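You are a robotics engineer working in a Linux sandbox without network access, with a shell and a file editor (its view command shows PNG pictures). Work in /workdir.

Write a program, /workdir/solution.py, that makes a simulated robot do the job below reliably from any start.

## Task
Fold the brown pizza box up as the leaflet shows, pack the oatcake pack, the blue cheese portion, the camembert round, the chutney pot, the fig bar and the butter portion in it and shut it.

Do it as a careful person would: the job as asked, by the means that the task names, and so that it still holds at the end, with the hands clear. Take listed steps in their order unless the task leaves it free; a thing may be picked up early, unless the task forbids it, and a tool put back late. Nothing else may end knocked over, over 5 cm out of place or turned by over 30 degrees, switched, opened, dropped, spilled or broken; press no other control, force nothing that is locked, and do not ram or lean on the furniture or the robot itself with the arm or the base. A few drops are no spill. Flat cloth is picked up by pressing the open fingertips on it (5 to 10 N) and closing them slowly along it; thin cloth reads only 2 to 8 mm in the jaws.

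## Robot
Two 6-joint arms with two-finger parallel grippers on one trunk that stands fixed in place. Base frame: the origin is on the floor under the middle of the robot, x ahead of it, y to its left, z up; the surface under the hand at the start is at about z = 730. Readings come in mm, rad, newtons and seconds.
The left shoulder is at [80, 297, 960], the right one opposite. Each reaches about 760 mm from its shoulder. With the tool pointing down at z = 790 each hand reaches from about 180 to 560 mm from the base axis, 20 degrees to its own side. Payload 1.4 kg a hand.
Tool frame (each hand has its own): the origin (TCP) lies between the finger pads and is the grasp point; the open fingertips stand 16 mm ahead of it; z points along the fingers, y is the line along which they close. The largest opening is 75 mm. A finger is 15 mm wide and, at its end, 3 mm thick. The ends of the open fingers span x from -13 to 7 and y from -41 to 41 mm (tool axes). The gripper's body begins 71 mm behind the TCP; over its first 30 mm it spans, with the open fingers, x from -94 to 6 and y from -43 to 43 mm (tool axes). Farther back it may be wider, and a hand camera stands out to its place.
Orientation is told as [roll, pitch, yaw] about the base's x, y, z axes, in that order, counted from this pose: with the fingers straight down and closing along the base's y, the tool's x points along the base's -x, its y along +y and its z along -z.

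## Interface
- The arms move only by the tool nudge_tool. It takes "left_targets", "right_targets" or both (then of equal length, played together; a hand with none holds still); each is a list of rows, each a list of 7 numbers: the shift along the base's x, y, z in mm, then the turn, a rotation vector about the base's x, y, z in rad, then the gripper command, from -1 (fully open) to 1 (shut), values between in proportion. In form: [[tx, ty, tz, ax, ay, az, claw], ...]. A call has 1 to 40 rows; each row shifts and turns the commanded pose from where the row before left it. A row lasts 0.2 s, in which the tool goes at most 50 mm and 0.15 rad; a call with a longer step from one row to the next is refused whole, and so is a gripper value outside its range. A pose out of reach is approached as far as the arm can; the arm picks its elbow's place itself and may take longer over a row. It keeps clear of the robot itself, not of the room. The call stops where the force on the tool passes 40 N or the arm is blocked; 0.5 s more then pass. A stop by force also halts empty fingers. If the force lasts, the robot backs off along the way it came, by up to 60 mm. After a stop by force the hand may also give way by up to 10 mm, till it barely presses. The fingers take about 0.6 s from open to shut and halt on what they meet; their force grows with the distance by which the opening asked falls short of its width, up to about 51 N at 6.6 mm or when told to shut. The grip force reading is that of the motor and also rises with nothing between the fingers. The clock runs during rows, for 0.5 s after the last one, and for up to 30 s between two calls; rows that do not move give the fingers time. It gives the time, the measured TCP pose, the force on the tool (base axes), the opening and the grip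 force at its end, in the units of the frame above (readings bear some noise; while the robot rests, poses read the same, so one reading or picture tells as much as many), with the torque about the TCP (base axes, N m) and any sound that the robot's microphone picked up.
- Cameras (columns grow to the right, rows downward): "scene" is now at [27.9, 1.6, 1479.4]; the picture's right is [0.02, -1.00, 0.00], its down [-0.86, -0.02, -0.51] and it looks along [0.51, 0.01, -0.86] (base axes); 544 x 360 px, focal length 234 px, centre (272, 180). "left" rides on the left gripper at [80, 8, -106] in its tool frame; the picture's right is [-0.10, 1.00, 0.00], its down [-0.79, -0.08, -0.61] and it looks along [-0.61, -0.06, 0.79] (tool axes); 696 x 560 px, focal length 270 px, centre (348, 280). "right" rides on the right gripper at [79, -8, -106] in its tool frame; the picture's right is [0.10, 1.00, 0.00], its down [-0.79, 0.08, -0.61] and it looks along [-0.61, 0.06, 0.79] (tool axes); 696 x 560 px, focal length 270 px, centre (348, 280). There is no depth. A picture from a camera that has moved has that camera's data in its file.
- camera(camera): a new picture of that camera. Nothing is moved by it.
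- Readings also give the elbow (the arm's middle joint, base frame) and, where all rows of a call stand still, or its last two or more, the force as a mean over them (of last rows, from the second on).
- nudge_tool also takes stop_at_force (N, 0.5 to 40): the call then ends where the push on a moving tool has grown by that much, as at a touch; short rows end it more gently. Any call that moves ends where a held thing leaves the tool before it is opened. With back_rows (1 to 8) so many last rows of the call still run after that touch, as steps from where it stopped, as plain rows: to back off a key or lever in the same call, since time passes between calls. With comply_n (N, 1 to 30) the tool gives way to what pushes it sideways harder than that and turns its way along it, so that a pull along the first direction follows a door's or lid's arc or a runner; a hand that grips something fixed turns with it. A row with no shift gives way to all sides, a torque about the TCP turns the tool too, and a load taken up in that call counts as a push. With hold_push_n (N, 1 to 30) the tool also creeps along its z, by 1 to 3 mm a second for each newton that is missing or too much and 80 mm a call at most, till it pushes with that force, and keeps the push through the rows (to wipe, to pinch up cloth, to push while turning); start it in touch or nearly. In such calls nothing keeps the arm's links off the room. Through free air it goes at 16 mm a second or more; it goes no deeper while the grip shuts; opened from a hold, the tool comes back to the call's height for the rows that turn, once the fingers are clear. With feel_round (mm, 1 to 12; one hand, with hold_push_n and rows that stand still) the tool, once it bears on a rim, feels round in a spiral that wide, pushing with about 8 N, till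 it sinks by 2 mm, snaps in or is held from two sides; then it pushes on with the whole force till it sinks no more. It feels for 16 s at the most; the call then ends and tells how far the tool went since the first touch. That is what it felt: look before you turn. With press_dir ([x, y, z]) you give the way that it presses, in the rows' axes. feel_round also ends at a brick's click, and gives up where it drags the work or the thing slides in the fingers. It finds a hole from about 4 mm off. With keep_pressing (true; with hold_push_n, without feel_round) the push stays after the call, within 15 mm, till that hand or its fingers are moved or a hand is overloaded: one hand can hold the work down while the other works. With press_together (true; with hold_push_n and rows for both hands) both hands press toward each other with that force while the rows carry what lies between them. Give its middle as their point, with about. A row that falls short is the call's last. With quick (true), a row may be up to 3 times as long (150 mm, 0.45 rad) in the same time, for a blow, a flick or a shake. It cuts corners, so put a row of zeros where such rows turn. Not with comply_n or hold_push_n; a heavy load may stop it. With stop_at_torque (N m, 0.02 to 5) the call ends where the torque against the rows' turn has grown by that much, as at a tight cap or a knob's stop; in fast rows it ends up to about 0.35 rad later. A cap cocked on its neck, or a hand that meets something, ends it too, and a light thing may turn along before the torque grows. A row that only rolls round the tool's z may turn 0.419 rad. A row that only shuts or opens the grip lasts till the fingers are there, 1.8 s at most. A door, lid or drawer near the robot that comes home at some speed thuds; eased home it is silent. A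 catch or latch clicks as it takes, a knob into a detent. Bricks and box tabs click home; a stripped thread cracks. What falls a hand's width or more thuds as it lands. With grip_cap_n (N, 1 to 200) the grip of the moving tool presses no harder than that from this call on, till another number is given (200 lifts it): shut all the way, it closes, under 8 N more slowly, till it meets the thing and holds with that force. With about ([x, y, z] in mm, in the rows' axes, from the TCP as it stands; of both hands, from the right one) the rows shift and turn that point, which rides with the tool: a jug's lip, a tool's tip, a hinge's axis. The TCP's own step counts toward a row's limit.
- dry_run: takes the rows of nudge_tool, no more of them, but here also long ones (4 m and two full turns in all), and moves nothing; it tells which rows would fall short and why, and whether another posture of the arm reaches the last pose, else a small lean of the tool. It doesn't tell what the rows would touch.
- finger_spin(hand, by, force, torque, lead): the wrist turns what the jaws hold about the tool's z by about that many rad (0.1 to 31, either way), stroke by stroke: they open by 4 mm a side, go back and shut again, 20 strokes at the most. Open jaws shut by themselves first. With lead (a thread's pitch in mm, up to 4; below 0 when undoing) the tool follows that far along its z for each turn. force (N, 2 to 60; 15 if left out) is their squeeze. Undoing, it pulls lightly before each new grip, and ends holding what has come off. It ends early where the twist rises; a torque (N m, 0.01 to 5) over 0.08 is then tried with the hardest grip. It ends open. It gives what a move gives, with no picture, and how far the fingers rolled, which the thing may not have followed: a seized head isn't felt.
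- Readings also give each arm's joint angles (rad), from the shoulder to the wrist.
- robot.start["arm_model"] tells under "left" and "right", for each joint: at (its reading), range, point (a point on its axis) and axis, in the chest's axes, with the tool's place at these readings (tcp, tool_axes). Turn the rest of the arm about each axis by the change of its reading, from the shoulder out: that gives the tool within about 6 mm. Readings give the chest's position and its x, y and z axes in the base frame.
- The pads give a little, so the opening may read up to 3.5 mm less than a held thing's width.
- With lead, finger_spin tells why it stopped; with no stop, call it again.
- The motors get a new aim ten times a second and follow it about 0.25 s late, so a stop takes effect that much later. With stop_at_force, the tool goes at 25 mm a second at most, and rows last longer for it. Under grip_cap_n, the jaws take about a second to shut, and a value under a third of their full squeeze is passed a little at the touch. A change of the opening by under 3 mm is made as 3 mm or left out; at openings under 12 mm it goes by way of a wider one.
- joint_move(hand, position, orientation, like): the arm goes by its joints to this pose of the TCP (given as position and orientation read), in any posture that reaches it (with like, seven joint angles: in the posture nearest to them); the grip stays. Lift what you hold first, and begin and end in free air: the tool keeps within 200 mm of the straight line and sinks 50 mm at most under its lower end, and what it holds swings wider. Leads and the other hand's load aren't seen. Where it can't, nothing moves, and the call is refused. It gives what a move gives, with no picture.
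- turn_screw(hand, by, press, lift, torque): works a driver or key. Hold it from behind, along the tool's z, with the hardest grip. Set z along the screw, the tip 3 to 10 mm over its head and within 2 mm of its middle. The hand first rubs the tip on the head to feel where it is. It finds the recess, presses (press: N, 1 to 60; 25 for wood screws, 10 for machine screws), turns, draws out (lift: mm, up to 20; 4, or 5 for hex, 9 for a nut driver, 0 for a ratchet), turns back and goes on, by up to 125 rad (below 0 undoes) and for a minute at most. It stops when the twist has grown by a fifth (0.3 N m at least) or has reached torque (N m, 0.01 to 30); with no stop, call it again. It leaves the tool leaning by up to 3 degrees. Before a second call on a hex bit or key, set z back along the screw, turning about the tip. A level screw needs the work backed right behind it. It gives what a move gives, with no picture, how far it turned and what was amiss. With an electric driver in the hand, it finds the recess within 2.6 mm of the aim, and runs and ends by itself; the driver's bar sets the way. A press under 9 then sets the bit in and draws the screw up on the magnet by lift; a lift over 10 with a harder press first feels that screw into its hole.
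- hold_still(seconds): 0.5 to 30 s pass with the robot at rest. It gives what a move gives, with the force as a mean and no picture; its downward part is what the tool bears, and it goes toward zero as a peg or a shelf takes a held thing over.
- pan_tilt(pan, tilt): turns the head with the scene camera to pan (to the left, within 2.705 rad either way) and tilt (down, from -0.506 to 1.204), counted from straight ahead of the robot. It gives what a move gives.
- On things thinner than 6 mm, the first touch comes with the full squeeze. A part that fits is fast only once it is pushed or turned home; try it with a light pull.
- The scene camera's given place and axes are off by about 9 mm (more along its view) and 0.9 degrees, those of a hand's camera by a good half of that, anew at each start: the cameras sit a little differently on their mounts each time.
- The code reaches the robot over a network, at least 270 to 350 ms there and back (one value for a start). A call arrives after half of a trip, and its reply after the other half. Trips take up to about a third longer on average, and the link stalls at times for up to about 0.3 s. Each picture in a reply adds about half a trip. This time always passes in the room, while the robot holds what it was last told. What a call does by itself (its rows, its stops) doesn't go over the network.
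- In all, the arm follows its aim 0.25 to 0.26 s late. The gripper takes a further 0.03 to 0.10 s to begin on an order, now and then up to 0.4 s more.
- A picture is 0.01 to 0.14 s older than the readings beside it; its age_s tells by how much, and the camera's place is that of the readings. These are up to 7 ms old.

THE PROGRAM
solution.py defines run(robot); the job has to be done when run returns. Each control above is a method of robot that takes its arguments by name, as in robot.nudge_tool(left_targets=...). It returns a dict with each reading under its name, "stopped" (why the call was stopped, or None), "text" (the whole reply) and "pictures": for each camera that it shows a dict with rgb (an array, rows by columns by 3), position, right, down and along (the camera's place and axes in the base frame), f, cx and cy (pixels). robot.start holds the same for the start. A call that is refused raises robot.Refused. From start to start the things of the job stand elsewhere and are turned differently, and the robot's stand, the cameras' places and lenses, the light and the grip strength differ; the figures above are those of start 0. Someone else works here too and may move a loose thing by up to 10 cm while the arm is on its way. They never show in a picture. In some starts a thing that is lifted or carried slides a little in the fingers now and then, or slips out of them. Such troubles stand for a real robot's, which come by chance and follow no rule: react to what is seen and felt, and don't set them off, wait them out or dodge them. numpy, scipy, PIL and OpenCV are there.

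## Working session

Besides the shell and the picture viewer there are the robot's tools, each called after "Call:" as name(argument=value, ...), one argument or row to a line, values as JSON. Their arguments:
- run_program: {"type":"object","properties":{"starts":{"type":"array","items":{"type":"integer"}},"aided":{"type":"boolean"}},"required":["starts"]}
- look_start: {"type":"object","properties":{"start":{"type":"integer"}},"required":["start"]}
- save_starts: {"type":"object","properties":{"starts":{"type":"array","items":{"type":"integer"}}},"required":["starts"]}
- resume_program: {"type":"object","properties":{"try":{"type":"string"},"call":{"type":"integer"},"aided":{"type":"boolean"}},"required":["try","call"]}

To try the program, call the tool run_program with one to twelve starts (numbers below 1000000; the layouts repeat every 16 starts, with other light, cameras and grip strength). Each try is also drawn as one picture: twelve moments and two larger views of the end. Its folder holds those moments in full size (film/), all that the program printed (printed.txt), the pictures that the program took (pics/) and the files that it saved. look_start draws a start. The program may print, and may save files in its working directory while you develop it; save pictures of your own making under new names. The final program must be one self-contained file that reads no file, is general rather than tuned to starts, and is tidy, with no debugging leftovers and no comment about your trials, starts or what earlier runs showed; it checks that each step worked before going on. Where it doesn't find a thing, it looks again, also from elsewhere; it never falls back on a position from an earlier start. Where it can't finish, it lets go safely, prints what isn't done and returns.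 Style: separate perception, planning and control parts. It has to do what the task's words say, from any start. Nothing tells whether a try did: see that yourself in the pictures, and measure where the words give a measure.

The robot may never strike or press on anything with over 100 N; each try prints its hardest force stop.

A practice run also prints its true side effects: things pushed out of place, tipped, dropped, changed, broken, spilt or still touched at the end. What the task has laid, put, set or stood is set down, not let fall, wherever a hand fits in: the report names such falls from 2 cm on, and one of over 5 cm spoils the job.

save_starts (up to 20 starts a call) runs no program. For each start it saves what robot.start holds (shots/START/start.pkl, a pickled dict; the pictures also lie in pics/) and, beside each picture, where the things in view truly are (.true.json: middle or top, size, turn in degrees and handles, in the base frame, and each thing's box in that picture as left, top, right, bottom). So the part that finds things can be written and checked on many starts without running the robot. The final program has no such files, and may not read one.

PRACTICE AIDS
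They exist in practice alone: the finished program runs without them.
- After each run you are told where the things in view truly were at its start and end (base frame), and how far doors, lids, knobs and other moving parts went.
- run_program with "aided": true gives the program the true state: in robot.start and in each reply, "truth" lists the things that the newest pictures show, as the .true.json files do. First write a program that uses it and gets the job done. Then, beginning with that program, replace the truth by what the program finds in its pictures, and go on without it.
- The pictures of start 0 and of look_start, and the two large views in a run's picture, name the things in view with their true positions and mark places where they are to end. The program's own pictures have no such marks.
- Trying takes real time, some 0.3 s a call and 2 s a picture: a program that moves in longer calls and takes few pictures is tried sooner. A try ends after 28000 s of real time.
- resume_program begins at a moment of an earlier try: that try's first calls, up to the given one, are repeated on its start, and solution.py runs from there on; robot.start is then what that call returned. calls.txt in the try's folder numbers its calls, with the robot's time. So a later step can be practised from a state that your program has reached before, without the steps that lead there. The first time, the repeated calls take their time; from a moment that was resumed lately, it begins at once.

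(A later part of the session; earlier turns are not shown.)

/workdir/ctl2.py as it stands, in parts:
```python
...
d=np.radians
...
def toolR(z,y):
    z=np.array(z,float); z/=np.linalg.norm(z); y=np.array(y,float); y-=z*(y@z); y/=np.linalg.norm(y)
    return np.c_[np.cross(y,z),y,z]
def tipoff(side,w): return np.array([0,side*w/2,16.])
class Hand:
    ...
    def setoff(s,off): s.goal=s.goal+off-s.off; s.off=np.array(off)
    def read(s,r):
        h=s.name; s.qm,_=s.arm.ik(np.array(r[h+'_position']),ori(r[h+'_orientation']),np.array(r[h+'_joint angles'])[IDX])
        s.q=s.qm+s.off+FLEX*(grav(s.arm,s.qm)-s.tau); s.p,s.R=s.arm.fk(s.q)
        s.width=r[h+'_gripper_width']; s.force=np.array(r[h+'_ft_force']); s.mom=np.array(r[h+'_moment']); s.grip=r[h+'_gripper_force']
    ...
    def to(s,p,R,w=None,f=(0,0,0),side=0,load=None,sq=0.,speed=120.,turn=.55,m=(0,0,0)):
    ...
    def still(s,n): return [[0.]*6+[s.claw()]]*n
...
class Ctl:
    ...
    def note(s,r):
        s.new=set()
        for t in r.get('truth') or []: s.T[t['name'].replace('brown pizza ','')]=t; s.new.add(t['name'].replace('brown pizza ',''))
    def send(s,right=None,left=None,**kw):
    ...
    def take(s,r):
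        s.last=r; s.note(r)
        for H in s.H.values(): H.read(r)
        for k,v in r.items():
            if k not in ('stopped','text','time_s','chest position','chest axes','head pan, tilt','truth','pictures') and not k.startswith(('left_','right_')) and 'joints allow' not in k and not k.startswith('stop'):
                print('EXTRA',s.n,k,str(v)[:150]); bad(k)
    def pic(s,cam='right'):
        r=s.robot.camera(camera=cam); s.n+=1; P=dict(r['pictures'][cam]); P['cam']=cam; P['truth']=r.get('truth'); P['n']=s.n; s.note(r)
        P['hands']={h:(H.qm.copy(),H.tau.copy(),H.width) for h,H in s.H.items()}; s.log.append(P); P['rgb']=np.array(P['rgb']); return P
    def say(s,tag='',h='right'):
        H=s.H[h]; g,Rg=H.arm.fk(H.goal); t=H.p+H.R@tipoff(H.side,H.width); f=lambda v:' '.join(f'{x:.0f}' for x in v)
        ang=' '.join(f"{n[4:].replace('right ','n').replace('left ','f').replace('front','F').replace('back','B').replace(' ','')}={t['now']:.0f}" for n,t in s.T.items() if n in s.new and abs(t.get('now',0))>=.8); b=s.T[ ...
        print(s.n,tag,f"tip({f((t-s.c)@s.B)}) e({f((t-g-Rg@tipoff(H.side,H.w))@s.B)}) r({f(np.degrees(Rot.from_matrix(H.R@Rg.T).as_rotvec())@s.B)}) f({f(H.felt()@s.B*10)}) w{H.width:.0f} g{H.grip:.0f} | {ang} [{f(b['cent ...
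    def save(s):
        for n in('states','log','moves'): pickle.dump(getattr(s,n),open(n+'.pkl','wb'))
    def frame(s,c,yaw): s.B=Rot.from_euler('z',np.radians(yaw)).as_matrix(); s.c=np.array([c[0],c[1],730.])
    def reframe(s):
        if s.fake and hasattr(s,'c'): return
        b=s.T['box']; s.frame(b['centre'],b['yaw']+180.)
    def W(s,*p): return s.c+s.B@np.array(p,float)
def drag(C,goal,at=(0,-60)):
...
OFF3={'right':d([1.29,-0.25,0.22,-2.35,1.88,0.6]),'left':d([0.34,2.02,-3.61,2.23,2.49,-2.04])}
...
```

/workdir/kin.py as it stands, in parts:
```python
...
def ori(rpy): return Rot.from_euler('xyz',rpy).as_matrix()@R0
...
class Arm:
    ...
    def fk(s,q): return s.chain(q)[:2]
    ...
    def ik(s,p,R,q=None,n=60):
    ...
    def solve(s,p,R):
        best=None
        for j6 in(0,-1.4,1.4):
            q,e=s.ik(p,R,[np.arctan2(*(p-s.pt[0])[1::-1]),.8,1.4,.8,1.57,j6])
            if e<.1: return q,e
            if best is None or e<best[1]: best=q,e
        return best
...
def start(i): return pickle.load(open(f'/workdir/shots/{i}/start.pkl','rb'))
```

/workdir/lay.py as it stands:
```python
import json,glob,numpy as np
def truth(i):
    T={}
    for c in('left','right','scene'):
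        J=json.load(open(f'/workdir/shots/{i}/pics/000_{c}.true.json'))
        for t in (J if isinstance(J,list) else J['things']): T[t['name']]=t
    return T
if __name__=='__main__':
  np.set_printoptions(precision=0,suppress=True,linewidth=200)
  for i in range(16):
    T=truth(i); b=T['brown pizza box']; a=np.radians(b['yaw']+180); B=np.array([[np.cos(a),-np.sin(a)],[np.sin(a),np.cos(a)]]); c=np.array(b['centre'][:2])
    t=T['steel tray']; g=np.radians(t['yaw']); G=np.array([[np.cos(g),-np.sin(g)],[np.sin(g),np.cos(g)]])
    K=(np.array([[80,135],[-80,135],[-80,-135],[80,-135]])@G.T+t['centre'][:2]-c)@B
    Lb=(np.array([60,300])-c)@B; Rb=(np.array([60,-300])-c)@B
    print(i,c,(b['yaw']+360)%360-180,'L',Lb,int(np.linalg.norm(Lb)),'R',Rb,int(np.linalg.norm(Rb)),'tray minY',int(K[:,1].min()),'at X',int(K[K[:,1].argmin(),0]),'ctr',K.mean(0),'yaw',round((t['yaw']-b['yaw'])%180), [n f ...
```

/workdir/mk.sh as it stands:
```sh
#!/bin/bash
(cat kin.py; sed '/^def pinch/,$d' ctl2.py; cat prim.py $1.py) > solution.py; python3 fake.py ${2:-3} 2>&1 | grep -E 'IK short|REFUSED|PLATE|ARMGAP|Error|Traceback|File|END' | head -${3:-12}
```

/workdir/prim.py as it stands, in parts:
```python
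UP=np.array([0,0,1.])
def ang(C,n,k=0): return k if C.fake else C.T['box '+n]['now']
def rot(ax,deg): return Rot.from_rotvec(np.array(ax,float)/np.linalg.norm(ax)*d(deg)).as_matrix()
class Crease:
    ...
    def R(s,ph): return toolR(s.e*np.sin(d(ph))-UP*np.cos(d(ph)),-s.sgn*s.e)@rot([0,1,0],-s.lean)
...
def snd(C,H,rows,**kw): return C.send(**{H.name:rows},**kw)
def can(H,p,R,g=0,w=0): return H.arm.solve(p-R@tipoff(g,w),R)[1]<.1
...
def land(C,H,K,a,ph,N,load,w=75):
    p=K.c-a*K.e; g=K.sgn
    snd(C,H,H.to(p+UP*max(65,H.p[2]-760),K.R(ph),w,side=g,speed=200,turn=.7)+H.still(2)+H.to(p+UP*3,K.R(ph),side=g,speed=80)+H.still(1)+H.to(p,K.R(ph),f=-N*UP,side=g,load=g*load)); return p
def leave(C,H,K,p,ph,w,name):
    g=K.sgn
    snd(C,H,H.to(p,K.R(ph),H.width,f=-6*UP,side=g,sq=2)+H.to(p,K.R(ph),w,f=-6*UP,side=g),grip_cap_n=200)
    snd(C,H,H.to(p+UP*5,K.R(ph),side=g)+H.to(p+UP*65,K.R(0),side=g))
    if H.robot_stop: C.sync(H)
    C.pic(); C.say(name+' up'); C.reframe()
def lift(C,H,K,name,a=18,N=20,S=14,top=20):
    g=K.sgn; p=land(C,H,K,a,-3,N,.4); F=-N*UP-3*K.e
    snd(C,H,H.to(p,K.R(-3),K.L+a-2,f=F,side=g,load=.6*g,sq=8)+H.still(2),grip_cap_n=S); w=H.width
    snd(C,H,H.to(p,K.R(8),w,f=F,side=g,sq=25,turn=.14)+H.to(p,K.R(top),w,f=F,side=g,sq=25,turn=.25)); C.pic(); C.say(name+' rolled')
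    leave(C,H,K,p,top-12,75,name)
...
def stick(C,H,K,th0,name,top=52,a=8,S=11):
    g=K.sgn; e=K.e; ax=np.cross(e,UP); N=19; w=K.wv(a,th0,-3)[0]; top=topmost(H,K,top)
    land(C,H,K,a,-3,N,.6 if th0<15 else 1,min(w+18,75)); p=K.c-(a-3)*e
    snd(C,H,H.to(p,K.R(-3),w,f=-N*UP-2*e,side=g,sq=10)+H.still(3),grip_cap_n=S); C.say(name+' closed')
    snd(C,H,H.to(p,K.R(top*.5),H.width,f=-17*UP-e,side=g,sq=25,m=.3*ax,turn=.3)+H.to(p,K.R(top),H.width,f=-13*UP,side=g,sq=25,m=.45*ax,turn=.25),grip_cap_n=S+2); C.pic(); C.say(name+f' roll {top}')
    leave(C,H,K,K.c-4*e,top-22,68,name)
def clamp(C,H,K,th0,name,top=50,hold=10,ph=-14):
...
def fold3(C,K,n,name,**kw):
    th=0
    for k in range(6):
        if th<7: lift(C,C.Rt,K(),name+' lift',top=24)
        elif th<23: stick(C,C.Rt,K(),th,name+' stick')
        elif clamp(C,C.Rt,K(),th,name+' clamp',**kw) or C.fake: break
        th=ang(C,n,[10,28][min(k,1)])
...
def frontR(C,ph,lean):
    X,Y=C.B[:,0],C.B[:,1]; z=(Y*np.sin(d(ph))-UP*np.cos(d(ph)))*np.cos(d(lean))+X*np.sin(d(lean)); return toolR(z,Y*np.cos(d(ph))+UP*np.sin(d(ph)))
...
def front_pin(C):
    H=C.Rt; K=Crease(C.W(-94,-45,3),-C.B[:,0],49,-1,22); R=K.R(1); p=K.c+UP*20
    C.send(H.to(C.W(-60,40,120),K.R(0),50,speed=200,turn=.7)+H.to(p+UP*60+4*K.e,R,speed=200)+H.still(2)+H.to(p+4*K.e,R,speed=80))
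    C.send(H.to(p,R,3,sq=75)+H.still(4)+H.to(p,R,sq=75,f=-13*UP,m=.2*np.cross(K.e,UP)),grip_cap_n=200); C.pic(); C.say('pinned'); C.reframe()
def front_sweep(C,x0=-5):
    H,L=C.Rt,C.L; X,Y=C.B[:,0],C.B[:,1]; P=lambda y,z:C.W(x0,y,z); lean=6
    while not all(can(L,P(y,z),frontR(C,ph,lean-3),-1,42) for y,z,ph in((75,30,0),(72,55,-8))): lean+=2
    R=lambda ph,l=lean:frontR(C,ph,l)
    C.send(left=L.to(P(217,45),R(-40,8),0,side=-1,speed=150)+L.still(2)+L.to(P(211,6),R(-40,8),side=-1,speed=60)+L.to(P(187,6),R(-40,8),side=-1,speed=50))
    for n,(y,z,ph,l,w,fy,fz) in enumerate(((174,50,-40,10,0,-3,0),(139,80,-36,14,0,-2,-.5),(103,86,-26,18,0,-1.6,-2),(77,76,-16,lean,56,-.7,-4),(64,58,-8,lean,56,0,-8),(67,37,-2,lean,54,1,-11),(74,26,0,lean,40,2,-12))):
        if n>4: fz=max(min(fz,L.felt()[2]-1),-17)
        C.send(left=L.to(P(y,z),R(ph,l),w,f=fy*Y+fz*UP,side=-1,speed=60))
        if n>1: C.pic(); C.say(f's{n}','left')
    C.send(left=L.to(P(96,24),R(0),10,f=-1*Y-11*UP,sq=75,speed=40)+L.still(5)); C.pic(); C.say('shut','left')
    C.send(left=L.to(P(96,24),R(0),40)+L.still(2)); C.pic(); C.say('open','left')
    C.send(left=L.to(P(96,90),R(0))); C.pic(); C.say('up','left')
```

View /workdir/v/m.png

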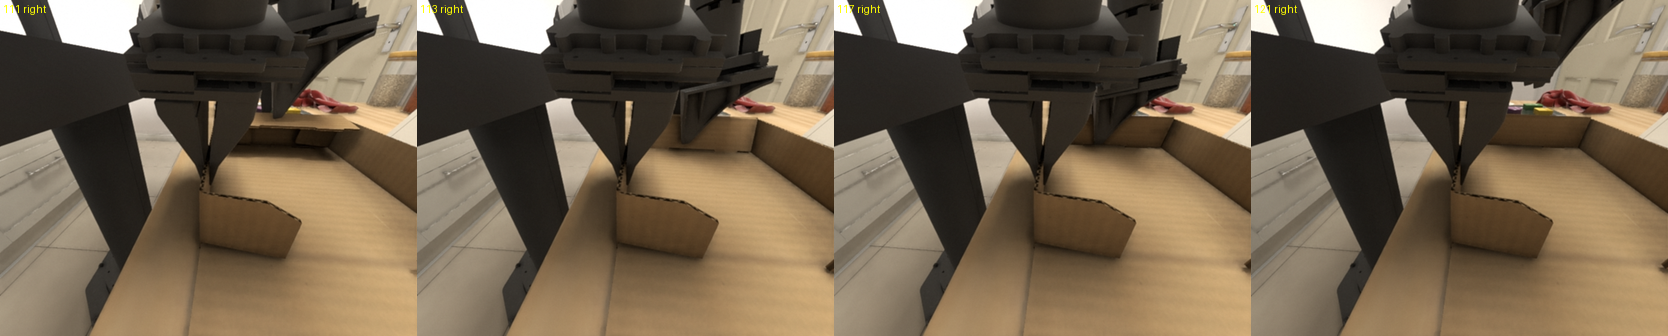

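```bash
cd /workdir; cat > g3.py <<'E'
exec(open('kin.py').read()); exec(open('ctl2.py').read()); exec(open('prim.py').read())
st=start(3); A=Arm(st,'right')
def mx(c,sx,lean,sg):
    K=Crease(np.array([*c,733.]),[sx,0,0],41,sg,lean); q=None; out=[]
    for ph in range(-14,70,2):
        p=K.c+20*(UP*np.cos(d(ph))-K.e*np.sin(d(ph))); R=K.R(ph); p=p-R@tipoff(0,0)
        q,er=A.solve(p,R) if q is None else A.ik(p,R,q)
        if er<.2: out.append(ph)
        else: q=None
    return (min(out),max(out)) if out else None
for c in((300,-185),(330,-185),(360,-185),(330,-290),(300,-400),(330,-400),(360,-400),(330,-500),(360,-500)):
    print(c,[(l,sg,mx(c,-1,l,sg)) for sg in(-1,1) for l in(0,20,35)])
E
python3 g3.py
```

```text
(300, -185) [(0, -1, (-14, 46)), (20, -1, (-14, 50)), (35, -1, (-14, 54)), (0, 1, (-14, 50)), (20, 1, (8, 44)), (35, 1, (26, 36))]
(330, -185) [(0, -1, (-14, 42)), (20, -1, (-14, 46)), (35, -1, (-14, 48)), (0, 1, (-14, 44)), (20, 1, (2, 38)), (35, 1, (22, 32))]
(360, -185) [(0, -1, (-14, 36)), (20, -1, (-14, 40)), (35, -1, (-14, 44)), (0, 1, (-14, 40)), (20, 1, (-6, 34)), (35, 1, (18, 28))]
(330, -290) [(0, -1, (-14, 44)), (20, -1, (-14, 44)), (35, -1, (-14, 44)), (0, 1, (-14, 46)), (20, 1, (-14, 44)), (35, 1, (-14, 42))]
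(300, -400) [(0, -1, (-14, 50)), (20, -1, (2, 44)), (35, -1, (24, 38)), (0, 1, (-14, 48)), (20, 1, (-14, 50)), (35, 1, (-14, 54))]
(330, -400) [(0, -1, (-14, 44)), (20, -1, (-6, 40)), (35, -1, (18, 34)), (0, 1, (-14, 42)), (20, 1, (-14, 46)), (35, 1, (-14, 48))]
(360, -400) [(0, -1, (-14, 40)), (20, -1, (-14, 34)), (35, -1, (14, 28)), (0, 1, (-14, 38)), (20, 1, (-14, 40)), (35, 1, (-14, 42))]
(330, -500) [(0, -1, (6, 42)), (20, -1, (28, 32)), (35, -1, None), (0, 1, (-14, 36)), (20, 1, (-14, 46)), (35, 1, (-14, 52))]
(360, -500) [(0, -1, (-2, 36)), (20, -1, (24, 26)), (35, -1, None), (0, 1, (-14, 32)), (20, 1, (-14, 40)), (35, 1, (-14, 46))]
```

```bash
cd /workdir; python3 - <<'E'
s=open('ctl2.py').read()
s=s.replace("        s.last=r; s.note(r)\n","        s.last=r; s.note(r)\n        for l in r.get('text','').split('\\n'):\n            if any(k in l.lower() for k in('sound','click','heard','thud')): print('SOUND',s.n,l[:100])\n")
open('ctl2.py','w').write(s)
E
cat >> prim.py <<'E'
def letgo(C,H,w=40,up=60):
    p,R=H.arm.fk(H.goal); p=p+R@tipoff(0,0); snd(C,H,H.to(p,R,sq=75)+H.to(p,R,w)+H.still(1)+H.to(p+UP*up,R),grip_cap_n=200)
def hold_front(C,N=10):
    L=C.L; lean=6; p=C.W(-5,96,26)
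    while not all(can(L,p+UP*z,frontR(C,-2,lean-3)) for z in(0,60)): lean+=2
    R=frontR(C,-2,lean); C.send(left=L.to(p+UP*60,R,45,speed=200)+L.still(2)+L.to(p,R,speed=70)+L.to(p,R,9,sq=20)+L.still(3)+L.to(p,R,sq=20,f=-N*UP),grip_cap_n=20)
def pushR(C,el):
    Y=C.B[:,1]; return toolR(Y*np.cos(d(el))-UP*np.sin(d(el)),C.B[:,0])
E
cat > e29.py <<'E'
def run(robot):
    C=Ctl(robot,('041',120)); H=C.Rt; L=C.L
    if C.fake:
        H.setoff(OFF3['right']); L.setoff(OFF3['left']); C.frame((389,-214),-1); front_pin(C)
    C.pic(); C.reframe(); letgo(C,H); C.send(left=L.to(C.W(30,330,150),frontR(C,-20,10),speed=200))
    C.send(H.to(C.W(0,0,110),ori(d([0,0,0])),speed=200)); drag(C,np.array([412,-135.]),at=(0,0))
    C.send(H.to(C.W(0,-300,110),ori(d([0,0,0])),speed=200)); C.pic(); C.say('start')
    fold3(C,lambda:Crease(C.W(-25,-336.5,3),-C.B[:,1],41.5,1),'lid flap' if 'box lid flap' in C.T else 'flap','flap',top=28,hold=3)
    C.send(H.to(C.W(-60,-257,110),ori(d([0,0,60])),speed=200))
    for sx,n in((-1,'right'),(1,'left')):
        fold3(C,lambda:Crease(C.W(89.6*sx,-257,3),sx*C.B[:,0],41.4,sx),n+' wing',n[0]+'wing',top=58)
        C.send(H.to(C.W(0,-257,110),ori(d([0,0,80])),speed=200))
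E
grep -o '"name": *"[^"]*"' shots/3/pics/000_scene.true.json 2>/dev/null | sort -u | tr '\n' ' '; ls shots/3 shots/3/pics; python3 -c "
from lay import truth
print(list(truth(3)))"; ./mk.sh e29 3
```

```text
"name": "blue cheese portion" "name": "brown pizza box front wall" "name": "brown pizza box inner wall" "name": "brown pizza box inside" "name": "brown pizza box left front ear" "name": "brown pizza box right back ear" "name": "brown pizza box right front ear" "name": "brown pizza box right side" "name": "brown pizza box wall top" "name": "brown pizza box" "name": "butter portion" "name": "camembert round" "name": "chutney pot" "name": "fig bar" "name": "oatcake pack" "name": "steel tray" shots/3:
pics
start.pkl

shots/3/pics:
000_left.json
000_left.png
000_left.true.json
000_right.json
000_right.png
000_right.true.json
000_scene.json
000_scene.png
000_scene.true.json
['brown pizza box', 'oatcake pack', 'brown pizza box inside', 'blue cheese portion', 'camembert round', 'chutney pot', 'fig bar', 'butter portion', 'brown pizza box right front ear', 'brown pizza box right side', 'brown pizza box front wall', 'brown pizza box wall top', 'brown pizza box inner wall', 'brown pizza box right back ear', 'steel tray', 'brown pizza box left front ear']
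END 82 153.8
```

```bash
cd /workdir; cat shots/*/pics/*.true.json | grep -o '"name": *"brown[^"]*"' | sort -u | cut -d'"' -f4 | cut -c17- | tr '\n' ','
```

```text
back wall,front wall,inner wall,inside,left front ear,left side,right back ear,right front ear,right lid wing,right side,wall top,,
```

```bash
cd /workdir; python3 - <<'E'
s=open('prim.py').read()
s=s.replace("def ang(C,n,k=0): return k if C.fake else C.T['box '+n]['now']","def ang(C,n,k=0): return k if C.fake else min(((len(m),t['now']) for m,t in C.T.items() if 'now' in t and all(w in m.split() for w in n.split())),default=(0,0))[1]")
open('prim.py','w').write(s)
E
sed -i "s/'lid flap' if 'box lid flap' in C.T else 'flap'/'flap'/" e29.py; ./mk.sh e29 3
```

```text
END 82 153.8
```

Call:
resume_program(
  try="041_start3",
  call=120,
  aided=true,
)

```text
start 3: the program ran to its end; ended at 589 s after 126 calls; force stops 0; side effects: none; picture: runs/042_start3/film.png
truly, at the start (base frame, mm): brown pizza box middle [419.0, -136.0, 731.0], turned -179.0 degrees; oatcake pack middle [337.0, 185.0, 743.0], turned -85.0 degrees; brown pizza box inside top [419.0, -138.0, 733.0], turned -179.0 degrees; blue cheese portion middle [343.0, 109.0, 742.0], turned -85.0 degrees; camembert round middle [422.0, 192.0, 743.0], turned -85.0 degrees; chutney pot middle [428.0, 117.0, 743.0], turned -85.0 degrees; fig bar middle [506.0, 200.0, 742.0], turned -85.0 degrees; butter portion middle [513.0, 124.0, 742.0], turned -85.0 degrees; brown pizza box right front ear middle [297.0, -14.0, 731.0], turned to -0.0 degrees (shut 90.0, open 0.0); brown pizza box right side middle [300.0, -139.0, 731.0], turned to 0.0 degrees (shut 90.0, open 0.0); brown pizza box front wall middle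 [415.0, -12.0, 731.0], turned to -0.0 degrees (shut 90.0, open 0.0); brown pizza box wall top middle [415.0, 15.0, 731.0], turned to -0.0 degrees (shut 90.0, open 0.0); brown pizza box inner wall middle [414.0, 43.0, 731.0], turned to 0.0 degrees (shut 90.0, open 0.0); brown pizza box right back ear middle [303.0, -262.0, 731.0], turned to 0.0 degrees (shut 90.0, open 0.0); steel tray middle [425.0, 154.0, 736.0], turned -85.0 degrees; brown pizza box left front ear middle [534.0, -8.0, 731.0], turned to -0.0 degrees (shut 90.0, open 0.0)
truly, at the end (base frame, mm): brown pizza box middle [375.0, -135.0, 732.0], turned 178.0 degrees; oatcake pack middle [337.0, 185.0, 743.0], turned -85.0 degrees; brown pizza box inside top [375.0, -137.0, 733.0], turned 178.0 degrees; blue cheese portion middle [343.0, 109.0, 742.0], turned -85.0 degrees; camembert round middle [422.0, 192.0, 743.0], turned -85.0 degrees; chutney pot middle [428.0, 117.0, 743.0], turned -85.0 degrees; fig bar middle [506.0, 200.0, 742.0], turned -85.0 degrees; butter portion middle [513.0, 124.0, 742.0], turned -85.0 degrees; brown pizza box lid middle [368.0, -377.0, 731.0], turned to 0.0 degrees (shut 90.0, open 0.0); brown pizza box right lid wing middle [275.0, -378.0, 751.0], turned to 80.9 degrees (shut 90.0, open 0.0); brown pizza box lid flap middle [365.0, -479.0, 750.0], turned to 68.4 degrees (shut 90.0, open 0.0); brown pizza box left lid wing middle [475.0, -384.0, 738.0], turned to 19.6 degrees (shut 90.0, open 0.0); steel tray middle [425.0, 154.0, 736.0], turned -85.0 degrees; brown pizza box wall top middle [379.0, -5.0, 772.0], turned to 50.0 degrees (shut 90.0, open 0.0); brown pizza box back wall middle [371.0, -259.0, 731.0], turned to -0.0 degrees (shut 90.0, open 0.0); brown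 pizza box inner wall middle [378.0, -28.0, 784.0], turned to 59.3 degrees (shut 90.0, open 0.0)
truly, parts that move: brown pizza box right front ear turns from 90 (shut) to 0 (open) degrees: -0 at the start, -1.1 to 150.2 on the way, 84.7 at the end; brown pizza box right side turns from 90 (shut) to 0 (open) degrees: 0 at the start, 0 to 90.8 on the way, 81.5 at the end; brown pizza box front wall turns from 90 (shut) to 0 (open) degrees: -0 at the start, -1.9 to 90.5 on the way, 49.8 at the end; brown pizza box wall top turns from 90 (shut) to 0 (open) degrees: -0 at the start, -0.1 to 97.4 on the way, 50 at the end; brown pizza box inner wall turns from 90 (shut) to 0 (open) degrees: 0 at the start, -0.1 to 110.3 on the way, 59.3 at the end; brown pizza box right back ear turns from 90 (shut) to 0 (open) degrees: 0 at the start, -0.3 to 150.7 on the way, 83.4 at the end; brown pizza box left front ear turns from 90 (shut) to 0 (open) degrees: -0 at the start, -26.8 to 147.3 on the way, 85.6 at the end; brown pizza box left side turns from 90 (shut) to 0 (open) degrees: 31 at the start, 31 to 147.2 on the way, 87.9 at the end
as blocked (hand on something outside); the commanded pose is now the measured one
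203 lwing lift rolled tip(72 -257 -1) e(11 -0 5) r(0 0 0) f(0 0 0) w39 g0 | walltop=50 fBear=83 lidflap=69 nlidwing=81 [390 -141 2 t0]
207 lwing lift up tip(70 -257 70) e(-1 -0 2) r(-0 0 -0) f(2 0 -0) w75 g0 | walltop=50 innerwall=59 fBear=83 lidflap=69 [388 -141 1 t0]
STOP stopped in row 13 (right hand): the arm was blocked (hand on something outside); the commanded pose is now the measured one
211 lwing lift rolled tip(72 -255 -1) e(12 -0 5) r(0 0 0) f(0 0 0) w37 g0 | walltop=50 fBear=83 lidflap=69 nlidwing=81 [389 -141 1 t0]
215 lwing lift up tip(67 -256 69) e(-5 1 1) r(0 1 -0) f(3 1 9) w75 g0 | walltop=50 innerwall=59 fBear=83 lidflap=69 [387 -141 1 t0]
STOP stopped in row 13 (right hand): the arm was blocked (hand on something outside); the commanded pose is now the measured one
219 lwing lift rolled tip(72 -256 -1) e(12 -0 5) r(0 0 0) f(0 0 0) w37 g0 | walltop=50 fBear=83 lidflap=68 nlidwing=81 [388 -141 1 t0]
223 lwing lift up tip(66 -256 69) e(-5 1 1) r(0 1 -0) f(5 -1 2) w74 g0 | walltop=50 innerwall=59 fBear=83 lidflap=68 [387 -141 1 t0]
STOP stopped in row 13 (right hand): the arm was blocked (hand on something outside); the commanded pose is now the measured one
227 lwing lift rolled tip(72 -255 -0) e(9 -0 4) r(0 0 0) f(0 0 0) w43 g0 | walltop=50 fBear=83 lidflap=68 nlidwing=81 flidwing=14 [386 -140 1 t0]
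231 lwing lift up tip(68 -257 68) e(-4 0 0) r(-0 1 -0) f(3 0 2) w75 g0 | walltop=50 innerwall=59 fBear=83 lidflap=68 flidwing=14 [385 -141 1 t0]
233 lwing stick closed tip(84 -256 0) e(-1 1 -3) r(1 -1 -0) f(-26 2 -164) w50 g15 | walltop=50 innerwall=59 fBear=83 lidflap=68 flidwing=14 [385 -141 1 t0]
235 lwing stick roll 52 tip(83 -253 3) e(-1 4 -0) r(1 1 -0) f(27 -7 -131) w26 g0 | walltop=50 fBear=83 lidflap=68 nlidwing=81 flidwing=19 [380 -138 0 t0]
238 lwing stick up tip(99 -257 70) e(13 -0 2) r(-0 -3 -0) f(-19 2 9) w68 g0 | walltop=50 innerwall=59 Fwall=50 fBear=83 lidflap=68 flidwing=18 [378 -137 -1 t0]
240 lwing stick closed tip(83 -255 0) e(-1 2 -3) r(0 -1 -0) f(-28 -4 -179) w54 g10 | walltop=50 innerwall=59 fBear=83 lidflap=68 flidwing=18 [380 -138 0 t0]
242 lwing stick roll 52 tip(82 -252 3) e(-2 5 -0) r(1 2 0) f(36 -10 -129) w29 g0 | walltop=50 fBear=83 lidflap=68 nlidwing=81 flidwing=20 [375 -135 -1 t0]
245 lwing stick up tip(97 -258 69) e(11 -1 1) r(-0 -3 -0) f(-20 6 27) w68 g0 | walltop=50 innerwall=59 fBear=83 lidflap=68 flidwing=20 [375 -135 -2 t0]
```

```bash
cd /workdir; cut -c1-190 runs/042_start3/printed.txt | head -36
```

```text
130 dragged tip(8 17 61) e(1 -4 -2) r(-0 -1 -0) f(-2 -2 42) w75 g0 | nside=82 walltop=51 innerwall=60 Fwall=52 nFear=85 fFear=86 fBear=83 fside=88 [409 -129 -1 t0]
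132 start tip(2 -305 109) e(2 -5 -1) r(-1 -0 -2) f(-4 3 2) w75 g0 | walltop=51 innerwall=60 Fwall=52 [409 -129 -1 t0]
136 flap lift rolled tip(-26 -327 1) e(-1 -8 -2) r(1 -1 -1) f(2 39 -121) w33 g0 | walltop=50 innerwall=60 Fwall=51 lidflap=10 [409 -129 -1 t0]
139 flap lift up tip(-22 -326 66) e(3 -7 -2) r(-1 -1 -1) f(-2 9 23) w74 g0 | walltop=50 innerwall=60 Fwall=51 lidflap=10 [410 -125 -1 t0]
141 flap stick closed tip(-24 -334 -0) e(1 -2 -3) r(-0 -0 -0) f(-0 27 -178) w48 g1 | walltop=50 innerwall=60 Fwall=51 lidflap=10 [409 -129 -1 t0]
143 flap stick roll 52 tip(-24 -335 3) e(1 -4 -0) r(1 -1 -0) f(4 10 -79) w36 g9 | walltop=50 innerwall=60 Fwall=51 lidflap=66 [409 -127 -1 t0]
146 flap stick up tip(-21 -340 69) e(4 -8 1) r(-2 -1 -1) f(-5 12 -0) w68 g0 | walltop=50 innerwall=60 Fwall=51 lidflap=30 [409 -126 -1 t0]
147 flap clamp ph-14 s20 tip(-26 -358 5) e(-1 -4 -4) r(-0 -0 -0) f(-2 6 -31) w48 g0 | walltop=50 innerwall=60 Fwall=51 lidflap=30 [409 -126 -1 t0]
149 flap clamp shut tip(-23 -349 23) e(2 -8 2) r(-1 -1 -0) f(-0 -1 -81) w2 g53 | walltop=50 innerwall=60 Fwall=50 lidflap=76 [411 -137 -1 t0]
151 flap clamp top 28 tip(-24 -331 21) e(1 -4 2) r(-2 -1 -0) f(2 -5 -28) w2 g53 | walltop=50 innerwall=60 lidflap=119 [413 -137 -1 t0]
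154 flap clamp up tip(-24 -342 76) e(1 -5 -1) r(-0 -0 -0) f(2 5 15) w40 g0 | walltop=50 innerwall=60 Fwall=50 lidflap=69 [415 -136 -2 t0]
159 rwing lift rolled tip(-81 -256 1) e(-10 1 -2) r(1 -1 -0) f(29 6 -147) w27 g0 | nBear=84 walltop=50 innerwall=60 lidflap=69 nlidwing=1 [415 -136 -2 t0]
162 rwing lift up tip(-72 -258 68) e(0 -1 0) r(0 -0 -0) f(-1 6 11) w75 g0 | nBear=84 walltop=50 innerwall=60 lidflap=69 nlidwing=1 [416 -137 -2 t0]
166 rwing lift rolled tip(-80 -254 1) e(-9 3 -2) r(1 1 -0) f(35 1 -171) w43 g9 | nBear=84 walltop=50 innerwall=60 lidflap=69 nlidwing=31 [416 -137 -2 t0]
169 rwing lift up tip(-70 -260 69) e(2 -3 1) r(-0 -0 -0) f(2 5 -2) w74 g0 | nBear=84 walltop=50 innerwall=60 lidflap=69 nlidwing=10 [416 -137 -2 t0]
171 rwing stick closed tip(-89 -256 1) e(-4 1 -2) r(1 1 0) f(21 7 -164) w44 g0 | nBear=84 walltop=50 innerwall=60 lidflap=69 nlidwing=2 [416 -137 -2 t2]
173 rwing stick roll 50 tip(-90 -255 3) e(-5 2 -0) r(1 -1 -0) f(-5 -1 -88) w17 g0 | nBear=84 walltop=50 innerwall=60 lidflap=69 nlidwing=4 [415 -137 -2 t0]
176 rwing stick up tip(-88 -258 68) e(-3 -1 -0) r(-0 1 -0) f(10 -1 -22) w68 g0 | nBear=84 walltop=50 innerwall=60 lidflap=69 nlidwing=8 [408 -135 0 t0]
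178 rwing stick closed tip(-87 -255 1) e(-3 2 -2) r(1 1 0) f(24 2 -181) w48 g0 | nBear=84 walltop=50 innerwall=60 lidflap=69 nlidwing=7 [408 -135 0 t0]
180 rwing stick roll 50 tip(-87 -255 3) e(-2 2 -0) r(1 -0 -0) f(-7 -4 -102) w36 g13 | nBear=84 walltop=50 innerwall=59 lidflap=69 nlidwing=53 [408 -135 0 t0]
183 rwing stick up tip(-88 -257 68) e(-2 -0 0) r(-0 1 -0) f(11 -4 -28) w68 g0 | nBear=84 walltop=50 innerwall=59 lidflap=69 nlidwing=22 [407 -135 0 t0]
185 rwing stick closed tip(-88 -254 1) e(-4 3 -2) r(1 0 0) f(20 1 -178) w36 g2 | nBear=83 walltop=50 innerwall=59 lidflap=69 nlidwing=13 [407 -135 0 t0]
187 rwing stick roll 50 tip(-83 -255 -0) e(2 2 -3) r(1 -0 -0) f(-9 -6 -111) w36 g14 | nBear=83 walltop=50 innerwall=59 lidflap=69 nlidwing=66 [407 -135 0 t0]
190 rwing stick up tip(-88 -258 69) e(-2 -1 1) r(-0 1 -0) f(15 -6 -40) w68 g0 | nBear=83 walltop=50 innerwall=59 lidflap=69 nlidwing=33 [407 -135 0 t0]
191 rwing clamp ph-14 s19 tip(-120 -254 3) e(-13 3 -5) r(1 3 -0) f(14 -4 -31) w46 g0 | nBear=83 walltop=50 innerwall=59 lidflap=69 nlidwing=31 [407 -135 0 t0]
193 rwing clamp shut tip(-84 -261 24) e(10 -4 4) r(-1 -1 0) f(-42 25 25) w2 g53 | nBear=83 walltop=50 innerwall=59 lidflap=69 nlidwing=74 [413 -140 1 t0]
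195 rwing clamp top 46 tip(-72 -261 14) e(4 -4 -0) r(-1 0 1) f(-36 3 -60) w2 g53 | nBear=83 walltop=50 lidflap=69 nlidwing=136 [397 -139 0 t0]
198 rwing clamp up tip(-85 -261 77) e(5 -4 2) r(-1 -1 -0) f(-7 10 21) w40 g0 | nBear=83 walltop=50 innerwall=59 lidflap=69 nlidwing=81 [389 -141 1 t0]
STOP stopped in row 13 (right hand): the arm was blocked (hand on something outside); the commanded pose is now the measured one
203 lwing lift rolled tip(72 -257 -1) e(11 -0 5) r(0 0 0) f(0 0 0) w39 g0 | walltop=50 fBear=83 lidflap=69 nlidwing=81 [390 -141 2 t0]
207 lwing lift up tip(70 -257 70) e(-1 -0 2) r(-0 0 -0) f(2 0 -0) w75 g0 | walltop=50 innerwall=59 fBear=83 lidflap=69 [388 -141 1 t0]
STOP stopped in row 13 (right hand): the arm was blocked (hand on something outside); the commanded pose is now the measured one
211 lwing lift rolled tip(72 -255 -1) e(12 -0 5) r(0 0 0) f(0 0 0) w37 g0 | walltop=50 fBear=83 lidflap=69 nlidwing=81 [389 -141 1 t0]
215 lwing lift up tip(67 -256 69) e(-5 1 1) r(0 1 -0) f(3 1 9) w75 g0 | walltop=50 innerwall=59 fBear=83 lidflap=69 [387 -141 1 t0]
STOP stopped in row 13 (right hand): the arm was blocked (hand on something outside); the commanded pose is now the measured one
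219 lwing lift rolled tip(72 -256 -1) e(12 -0 5) r(0 0 0) f(0 0 0) w37 g0 | walltop=50 fBear=83 lidflap=68 nlidwing=81 [388 -141 1 t0]
```

View /workdir/runs/042_start3/film.png

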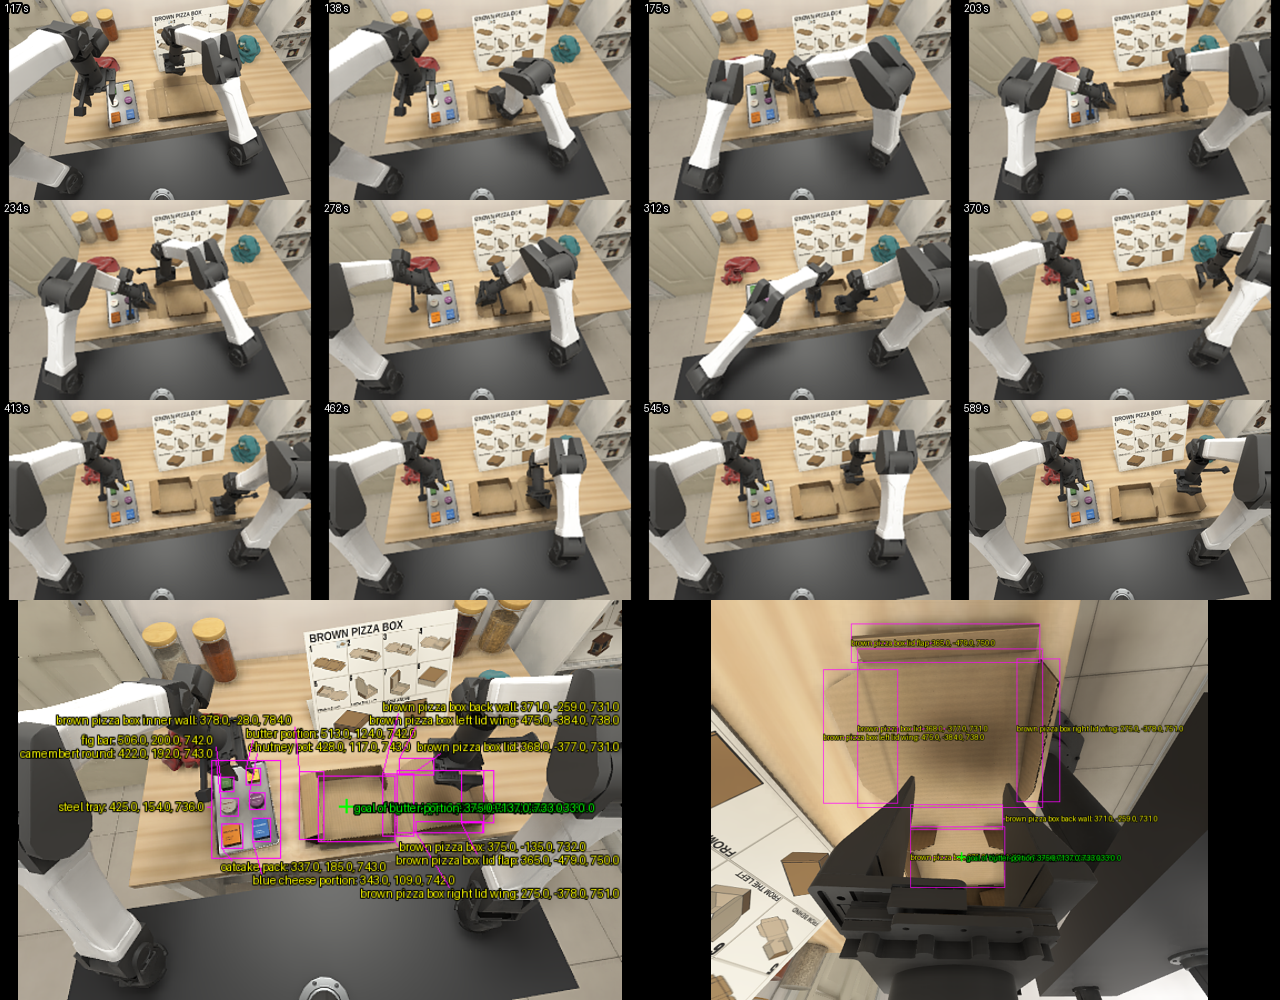

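```bash
cd /workdir
python3 - <<'E'
s=open('prim.py').read()
s=s.replace("p=land(C,H,K,a,-3,N,.4); F=-N*UP-3*K.e\n    snd(C,H,H.to(p,K.R(-3),K.L+a-2,f=F,side=g,load=.6*g,sq=8)","p=land(C,H,K,a,-4,N,.2); F=-N*UP-3*K.e\n    snd(C,H,H.to(p,K.R(-4),K.L+a-2,f=F,side=g,load=.3*g,sq=8)")
i=s.index("    snd(C,H,H.to(p,K.R(top*.5)"); j=s.index("    leave(C,H,K,K.c-4*e,top-22")
s=s[:i]+'''    snd(C,H,H.to(p,K.R(top*.4),H.width,f=-18*UP-e,side=g,sq=25,m=.25*ax,turn=.3),grip_cap_n=S+3)
    if not H.robot_stop: snd(C,H,H.to(p,K.R(top),H.width,f=-15*UP,side=g,sq=25,m=.4*ax,turn=.25),grip_cap_n=S+6)
    C.pic(); C.say(name+f' roll {top}')
'''+s[j:]
s=s.replace("def front_sweep(C,x0=-5):","def front_sweep(C,x0=-5,n0=0):").replace("    C.send(left=L.to(P(217,45)","    if not n0: C.send(left=L.to(P(217,45)")
i=s.index('    for n,(y,z,ph,l,w,fy,fz)'); j=s.index("def letgo")
s=s[:i]+'''    for n,(y,z,ph,l,w,fy,fz) in enumerate(((174,50,-40,10,0,-3,0),(139,80,-36,14,0,-2,-.5),(103,86,-26,18,0,-1.6,-2),(77,76,-16,lean,56,-.7,-4),(64,58,-8,lean,56,0,-6),(67,37,-2,lean,54,1,-6),(78,26,0,lean,34,3,-4))):
        if n<n0: continue
        C.send(left=L.to(P(y,z),R(ph,l),w,f=fy*Y+fz*UP,side=-1,speed=60))
        if n>3: C.pic(); C.say(f's{n}','left')
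    C.send(left=L.to(P(96,24),R(0),10,f=-1*Y-3*UP,sq=20,speed=40)+L.still(6),grip_cap_n=14); C.pic(); C.say('shut','left'); print(C.last['text'][-330:])
    C.send(left=L.to(P(96,22),R(0),10,f=-1*Y-12*UP,sq=20,speed=40)+L.still(3),grip_cap_n=14); C.pic(); C.say('push','left')
    C.send(left=L.to(P(96,24),R(0),40)+L.still(2),grip_cap_n=200); C.pic(); C.say('open','left')
    C.send(left=L.to(P(96,90),R(0)))
'''+s[j:]
open('prim.py','w').write(s)
E
cat > e29.py <<'E'
def run(robot):
    C=Ctl(robot,('041',108)); H=C.Rt; L=C.L
    if C.fake:
        H.setoff(OFF3['right']); L.setoff(OFF3['left']); C.frame((389,-214),-1); front_pin(C)
    C.pic(); C.reframe(); front_sweep(C,n0=4); letgo(C,H); C.pic(); C.say('let go'); C.send(left=L.to(C.W(30,330,150),frontR(C,-20,10),speed=200))
    C.send(H.to(C.W(0,0,110),ori(d([0,0,0])),speed=200)); drag(C,np.array([412,-135.]),at=(0,0)); C.pic(); C.say('check')
    if ang(C,'front wall',90)<85: return
    C.send(H.to(C.W(0,-300,110),ori(d([0,0,0])),speed=200)); C.pic()
    fold3(C,lambda:Crease(C.W(-25,-336.5,3),-C.B[:,1],41.5,1),'flap','flap',top=28,hold=3)
    C.send(H.to(C.W(-60,-257,110),ori(d([0,0,60])),speed=200))
    for sx,n in((-1,'right'),(1,'left')):
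        fold3(C,lambda:Crease(C.W(89.6*sx,-257,3),sx*C.B[:,0],41.4,sx),n+' wing',n[0]+'wing',top=58)
        C.send(H.to(C.W(0,-257,110),ori(d([0,0,80])),speed=200))
E
python3 - <<'E'
s=open('/workdir/ctl2.py').read()
s=s.replace("if n in s.new and abs(t.get('now',0))>=.8)","if n in s.new and 'now' in t and s.changed(n,t['now']))").replace("    def save(s):","    def changed(s,n,a):\n        S=s.__dict__.setdefault('shown',{})\n        if abs(S.get(n,0)-a)>1.4: S[n]=a; return True\n    def save(s):")
open('/workdir/ctl2.py','w').write(s)
E
./mk.sh e29 3
```

```text
END 100 174.19999999999993
```

Call:
resume_program(
  try="041_start3",
  call=108,
  aided=true,
)

```text
start 3: the program ran to its end; ended at 341 s after 25 calls; force stops 0; side effects: none; picture: runs/043_start3/film.png
truly, at the start (base frame, mm): brown pizza box middle [419.0, -136.0, 731.0], turned -179.0 degrees; oatcake pack middle [337.0, 185.0, 743.0], turned -85.0 degrees; brown pizza box inside top [419.0, -138.0, 733.0], turned -179.0 degrees; blue cheese portion middle [343.0, 109.0, 742.0], turned -85.0 degrees; camembert round middle [422.0, 192.0, 743.0], turned -85.0 degrees; chutney pot middle [428.0, 117.0, 743.0], turned -85.0 degrees; fig bar middle [506.0, 200.0, 742.0], turned -85.0 degrees; butter portion middle [513.0, 124.0, 742.0], turned -85.0 degrees; brown pizza box right front ear middle [297.0, -14.0, 731.0], turned to -0.0 degrees (shut 90.0, open 0.0); brown pizza box right side middle [300.0, -139.0, 731.0], turned to 0.0 degrees (shut 90.0, open 0.0); brown pizza box front wall middle [415.0, -12.0, 731.0], turned to -0.0 degrees (shut 90.0, open 0.0); brown pizza box wall top middle [415.0, 15.0, 731.0], turned to -0.0 degrees (shut 90.0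, open 0.0); brown pizza box inner wall middle [414.0, 43.0, 731.0], turned to 0.0 degrees (shut 90.0, open 0.0); brown pizza box right back ear middle [303.0, -262.0, 731.0], turned to 0.0 degrees (shut 90.0, open 0.0); steel tray middle [425.0, 154.0, 736.0], turned -85.0 degrees; brown pizza box left front ear middle [534.0, -8.0, 731.0], turned to -0.0 degrees (shut 90.0, open 0.0)
truly, at the end (base frame, mm): brown pizza box middle [411.0, -137.0, 731.0], turned 178.0 degrees; oatcake pack middle [337.0, 185.0, 743.0], turned -85.0 degrees; brown pizza box inside top [411.0, -139.0, 733.0], turned 178.0 degrees; blue cheese portion middle [343.0, 109.0, 742.0], turned -85.0 degrees; camembert round middle [422.0, 192.0, 743.0], turned -85.0 degrees; chutney pot middle [428.0, 117.0, 743.0], turned -85.0 degrees; fig bar middle [506.0, 200.0, 742.0], turned -85.0 degrees; butter portion middle [513.0, 124.0, 742.0], turned -85.0 degrees; brown pizza box inner wall middle [415.0, -18.0, 790.0], turned to 31.0 degrees (shut 90.0, open 0.0); brown pizza box front wall middle [414.0, -20.0, 748.0], turned to 42.5 degrees (shut 90.0, open 0.0); brown pizza box right front ear middle [343.0, -36.0, 762.0], turned to 83.8 degrees (shut 90.0, open 0.0); brown pizza box left front ear middle [480.0, -40.0, 757.0], turned to 83.8 degrees (shut 90.0, open 0.0); brown pizza box left side middle [506.0, -140.0, 756.0], turned to 87.4 degrees (shut 90.0, open 0.0); brown pizza box right side middle [312.0, -134.0, 756.0], turned to 77.1 degrees (shut 90.0, open 0.0); brown pizza box wall top middle [415.0, -2.0, 768.0], turned to 54.7 degrees (shut 90.0, open 0.0); brown pizza box right back ear middle [335.0, -234.0, 761.0], turned to 83.7 degrees (shut 90.0, open 0.0)
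truly, parts that move: brown pizza box right front ear turns from 90 (shut) to 0 (open) degrees: -0 at the start, -1.1 to 150.2 on the way, 83.8 at the end; brown pizza box right side turns from 90 (shut) to 0 (open) degrees: 0 at the start, 0 to 90.8 on the way, 77.1 at the end; brown pizza box front wall turns from 90 (shut) to 0 (open) degrees: -0 at the start, -1.9 to 90.5 on the way, 42.5 at the end; brown pizza box wall top turns from 90 (shut) to 0 (open) degrees: -0 at the start, -0.1 to 97.3 on the way, 54.7 at the end; brown pizza box inner wall turns from 90 (shut) to 0 (open) degrees: 0 at the start, -0.1 to 61.9 on the way, 31 at the end; brown pizza box right back ear turns from 90 (shut) to 0 (open) degrees: 0 at the start, -0.3 to 150.7 on the way, 83.7 at the end; brown pizza box left front ear turns from 90 (shut) to 0 (open) degrees: -0 at the start, -26.8 to 147.3 on the way, 83.8 at the end; brown pizza box left side turns from 90 (shut) to 0 (open) degrees: 31 at the start, 31 to 147.2 on the way, 87.4 at the end
111 s4 tip(-9 65 56) e(-4 1 -2) r(-0 1 -1) f(3 -1 -71) w56 g0 | innerwall=43 walltop=47 nBear=84 nside=90 Fwall=90 nFear=90 fFear=96 [390 -217 -1 t0]
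113 s5 tip(-10 71 31) e(-5 4 -6) r(1 2 -0) f(4 8 -66) w53 g0 | walltop=97 Fwall=88 fFear=90 [390 -217 -1 t0]
115 s6 tip(-9 76 29) e(-4 -2 3) r(-1 1 -0) f(9 34 -55) w35 g2 |  [390 -217 -1 t0]
117 shut tip(-9 91 31) e(-4 -5 7) r(-1 1 -0) f(10 -15 -46) w18 g9 | innerwall=56 [390 -217 -1 t0]
per_force: 52.9
right_joint angles: [0.021, 0.279, 0.0, 2.463, 0.436, 1.161, -1.506]
right_elbow: [153.0, -298.1, 1214.2]
left joints allow a turn about the tool's z of: [0.524, -1.047]
chest position: [-0.3, 0.2, 959.8]
chest axes: [[1.0, 0.0, 0.0002], [0.0, 1.0, -0.0002], [-0.0002, 0.0002, 1.0]]
head pan, tilt: [-0.152, 1.091]
119 push tip(-10 90 29) e(-5 -6 7) r(-1 1 -0) f(7 -11 -157) w17 g14 | innerwall=62 [390 -217 -1 t0]
121 open tip(-4 88 33) e(1 -8 9) r(-2 -0 0) f(7 7 -13) w40 g0 | innerwall=45 walltop=82 Fwall=85 [390 -217 -1 t0]
124 let go tip(-88 -46 83) e(2 -2 0) r(0 -1 -0) f(-7 0 34) w40 g0 | innerwall=32 walltop=56 nside=78 Fwall=50 nFear=84 fFear=85 [393 -217 -2 t0]
132 dragged tip(5 29 60) e(2 -2 -3) r(-0 -1 -0) f(-2 -4 39) w75 g0 | walltop=55 Fwall=42 fFear=84 fBear=83 fside=87 [411 -137 -2 t0]
133 check tip(5 29 60) e(2 -2 -3) r(-0 -1 -0) f(-2 -4 39) w75 g0 |  [411 -137 -2 t0]
```

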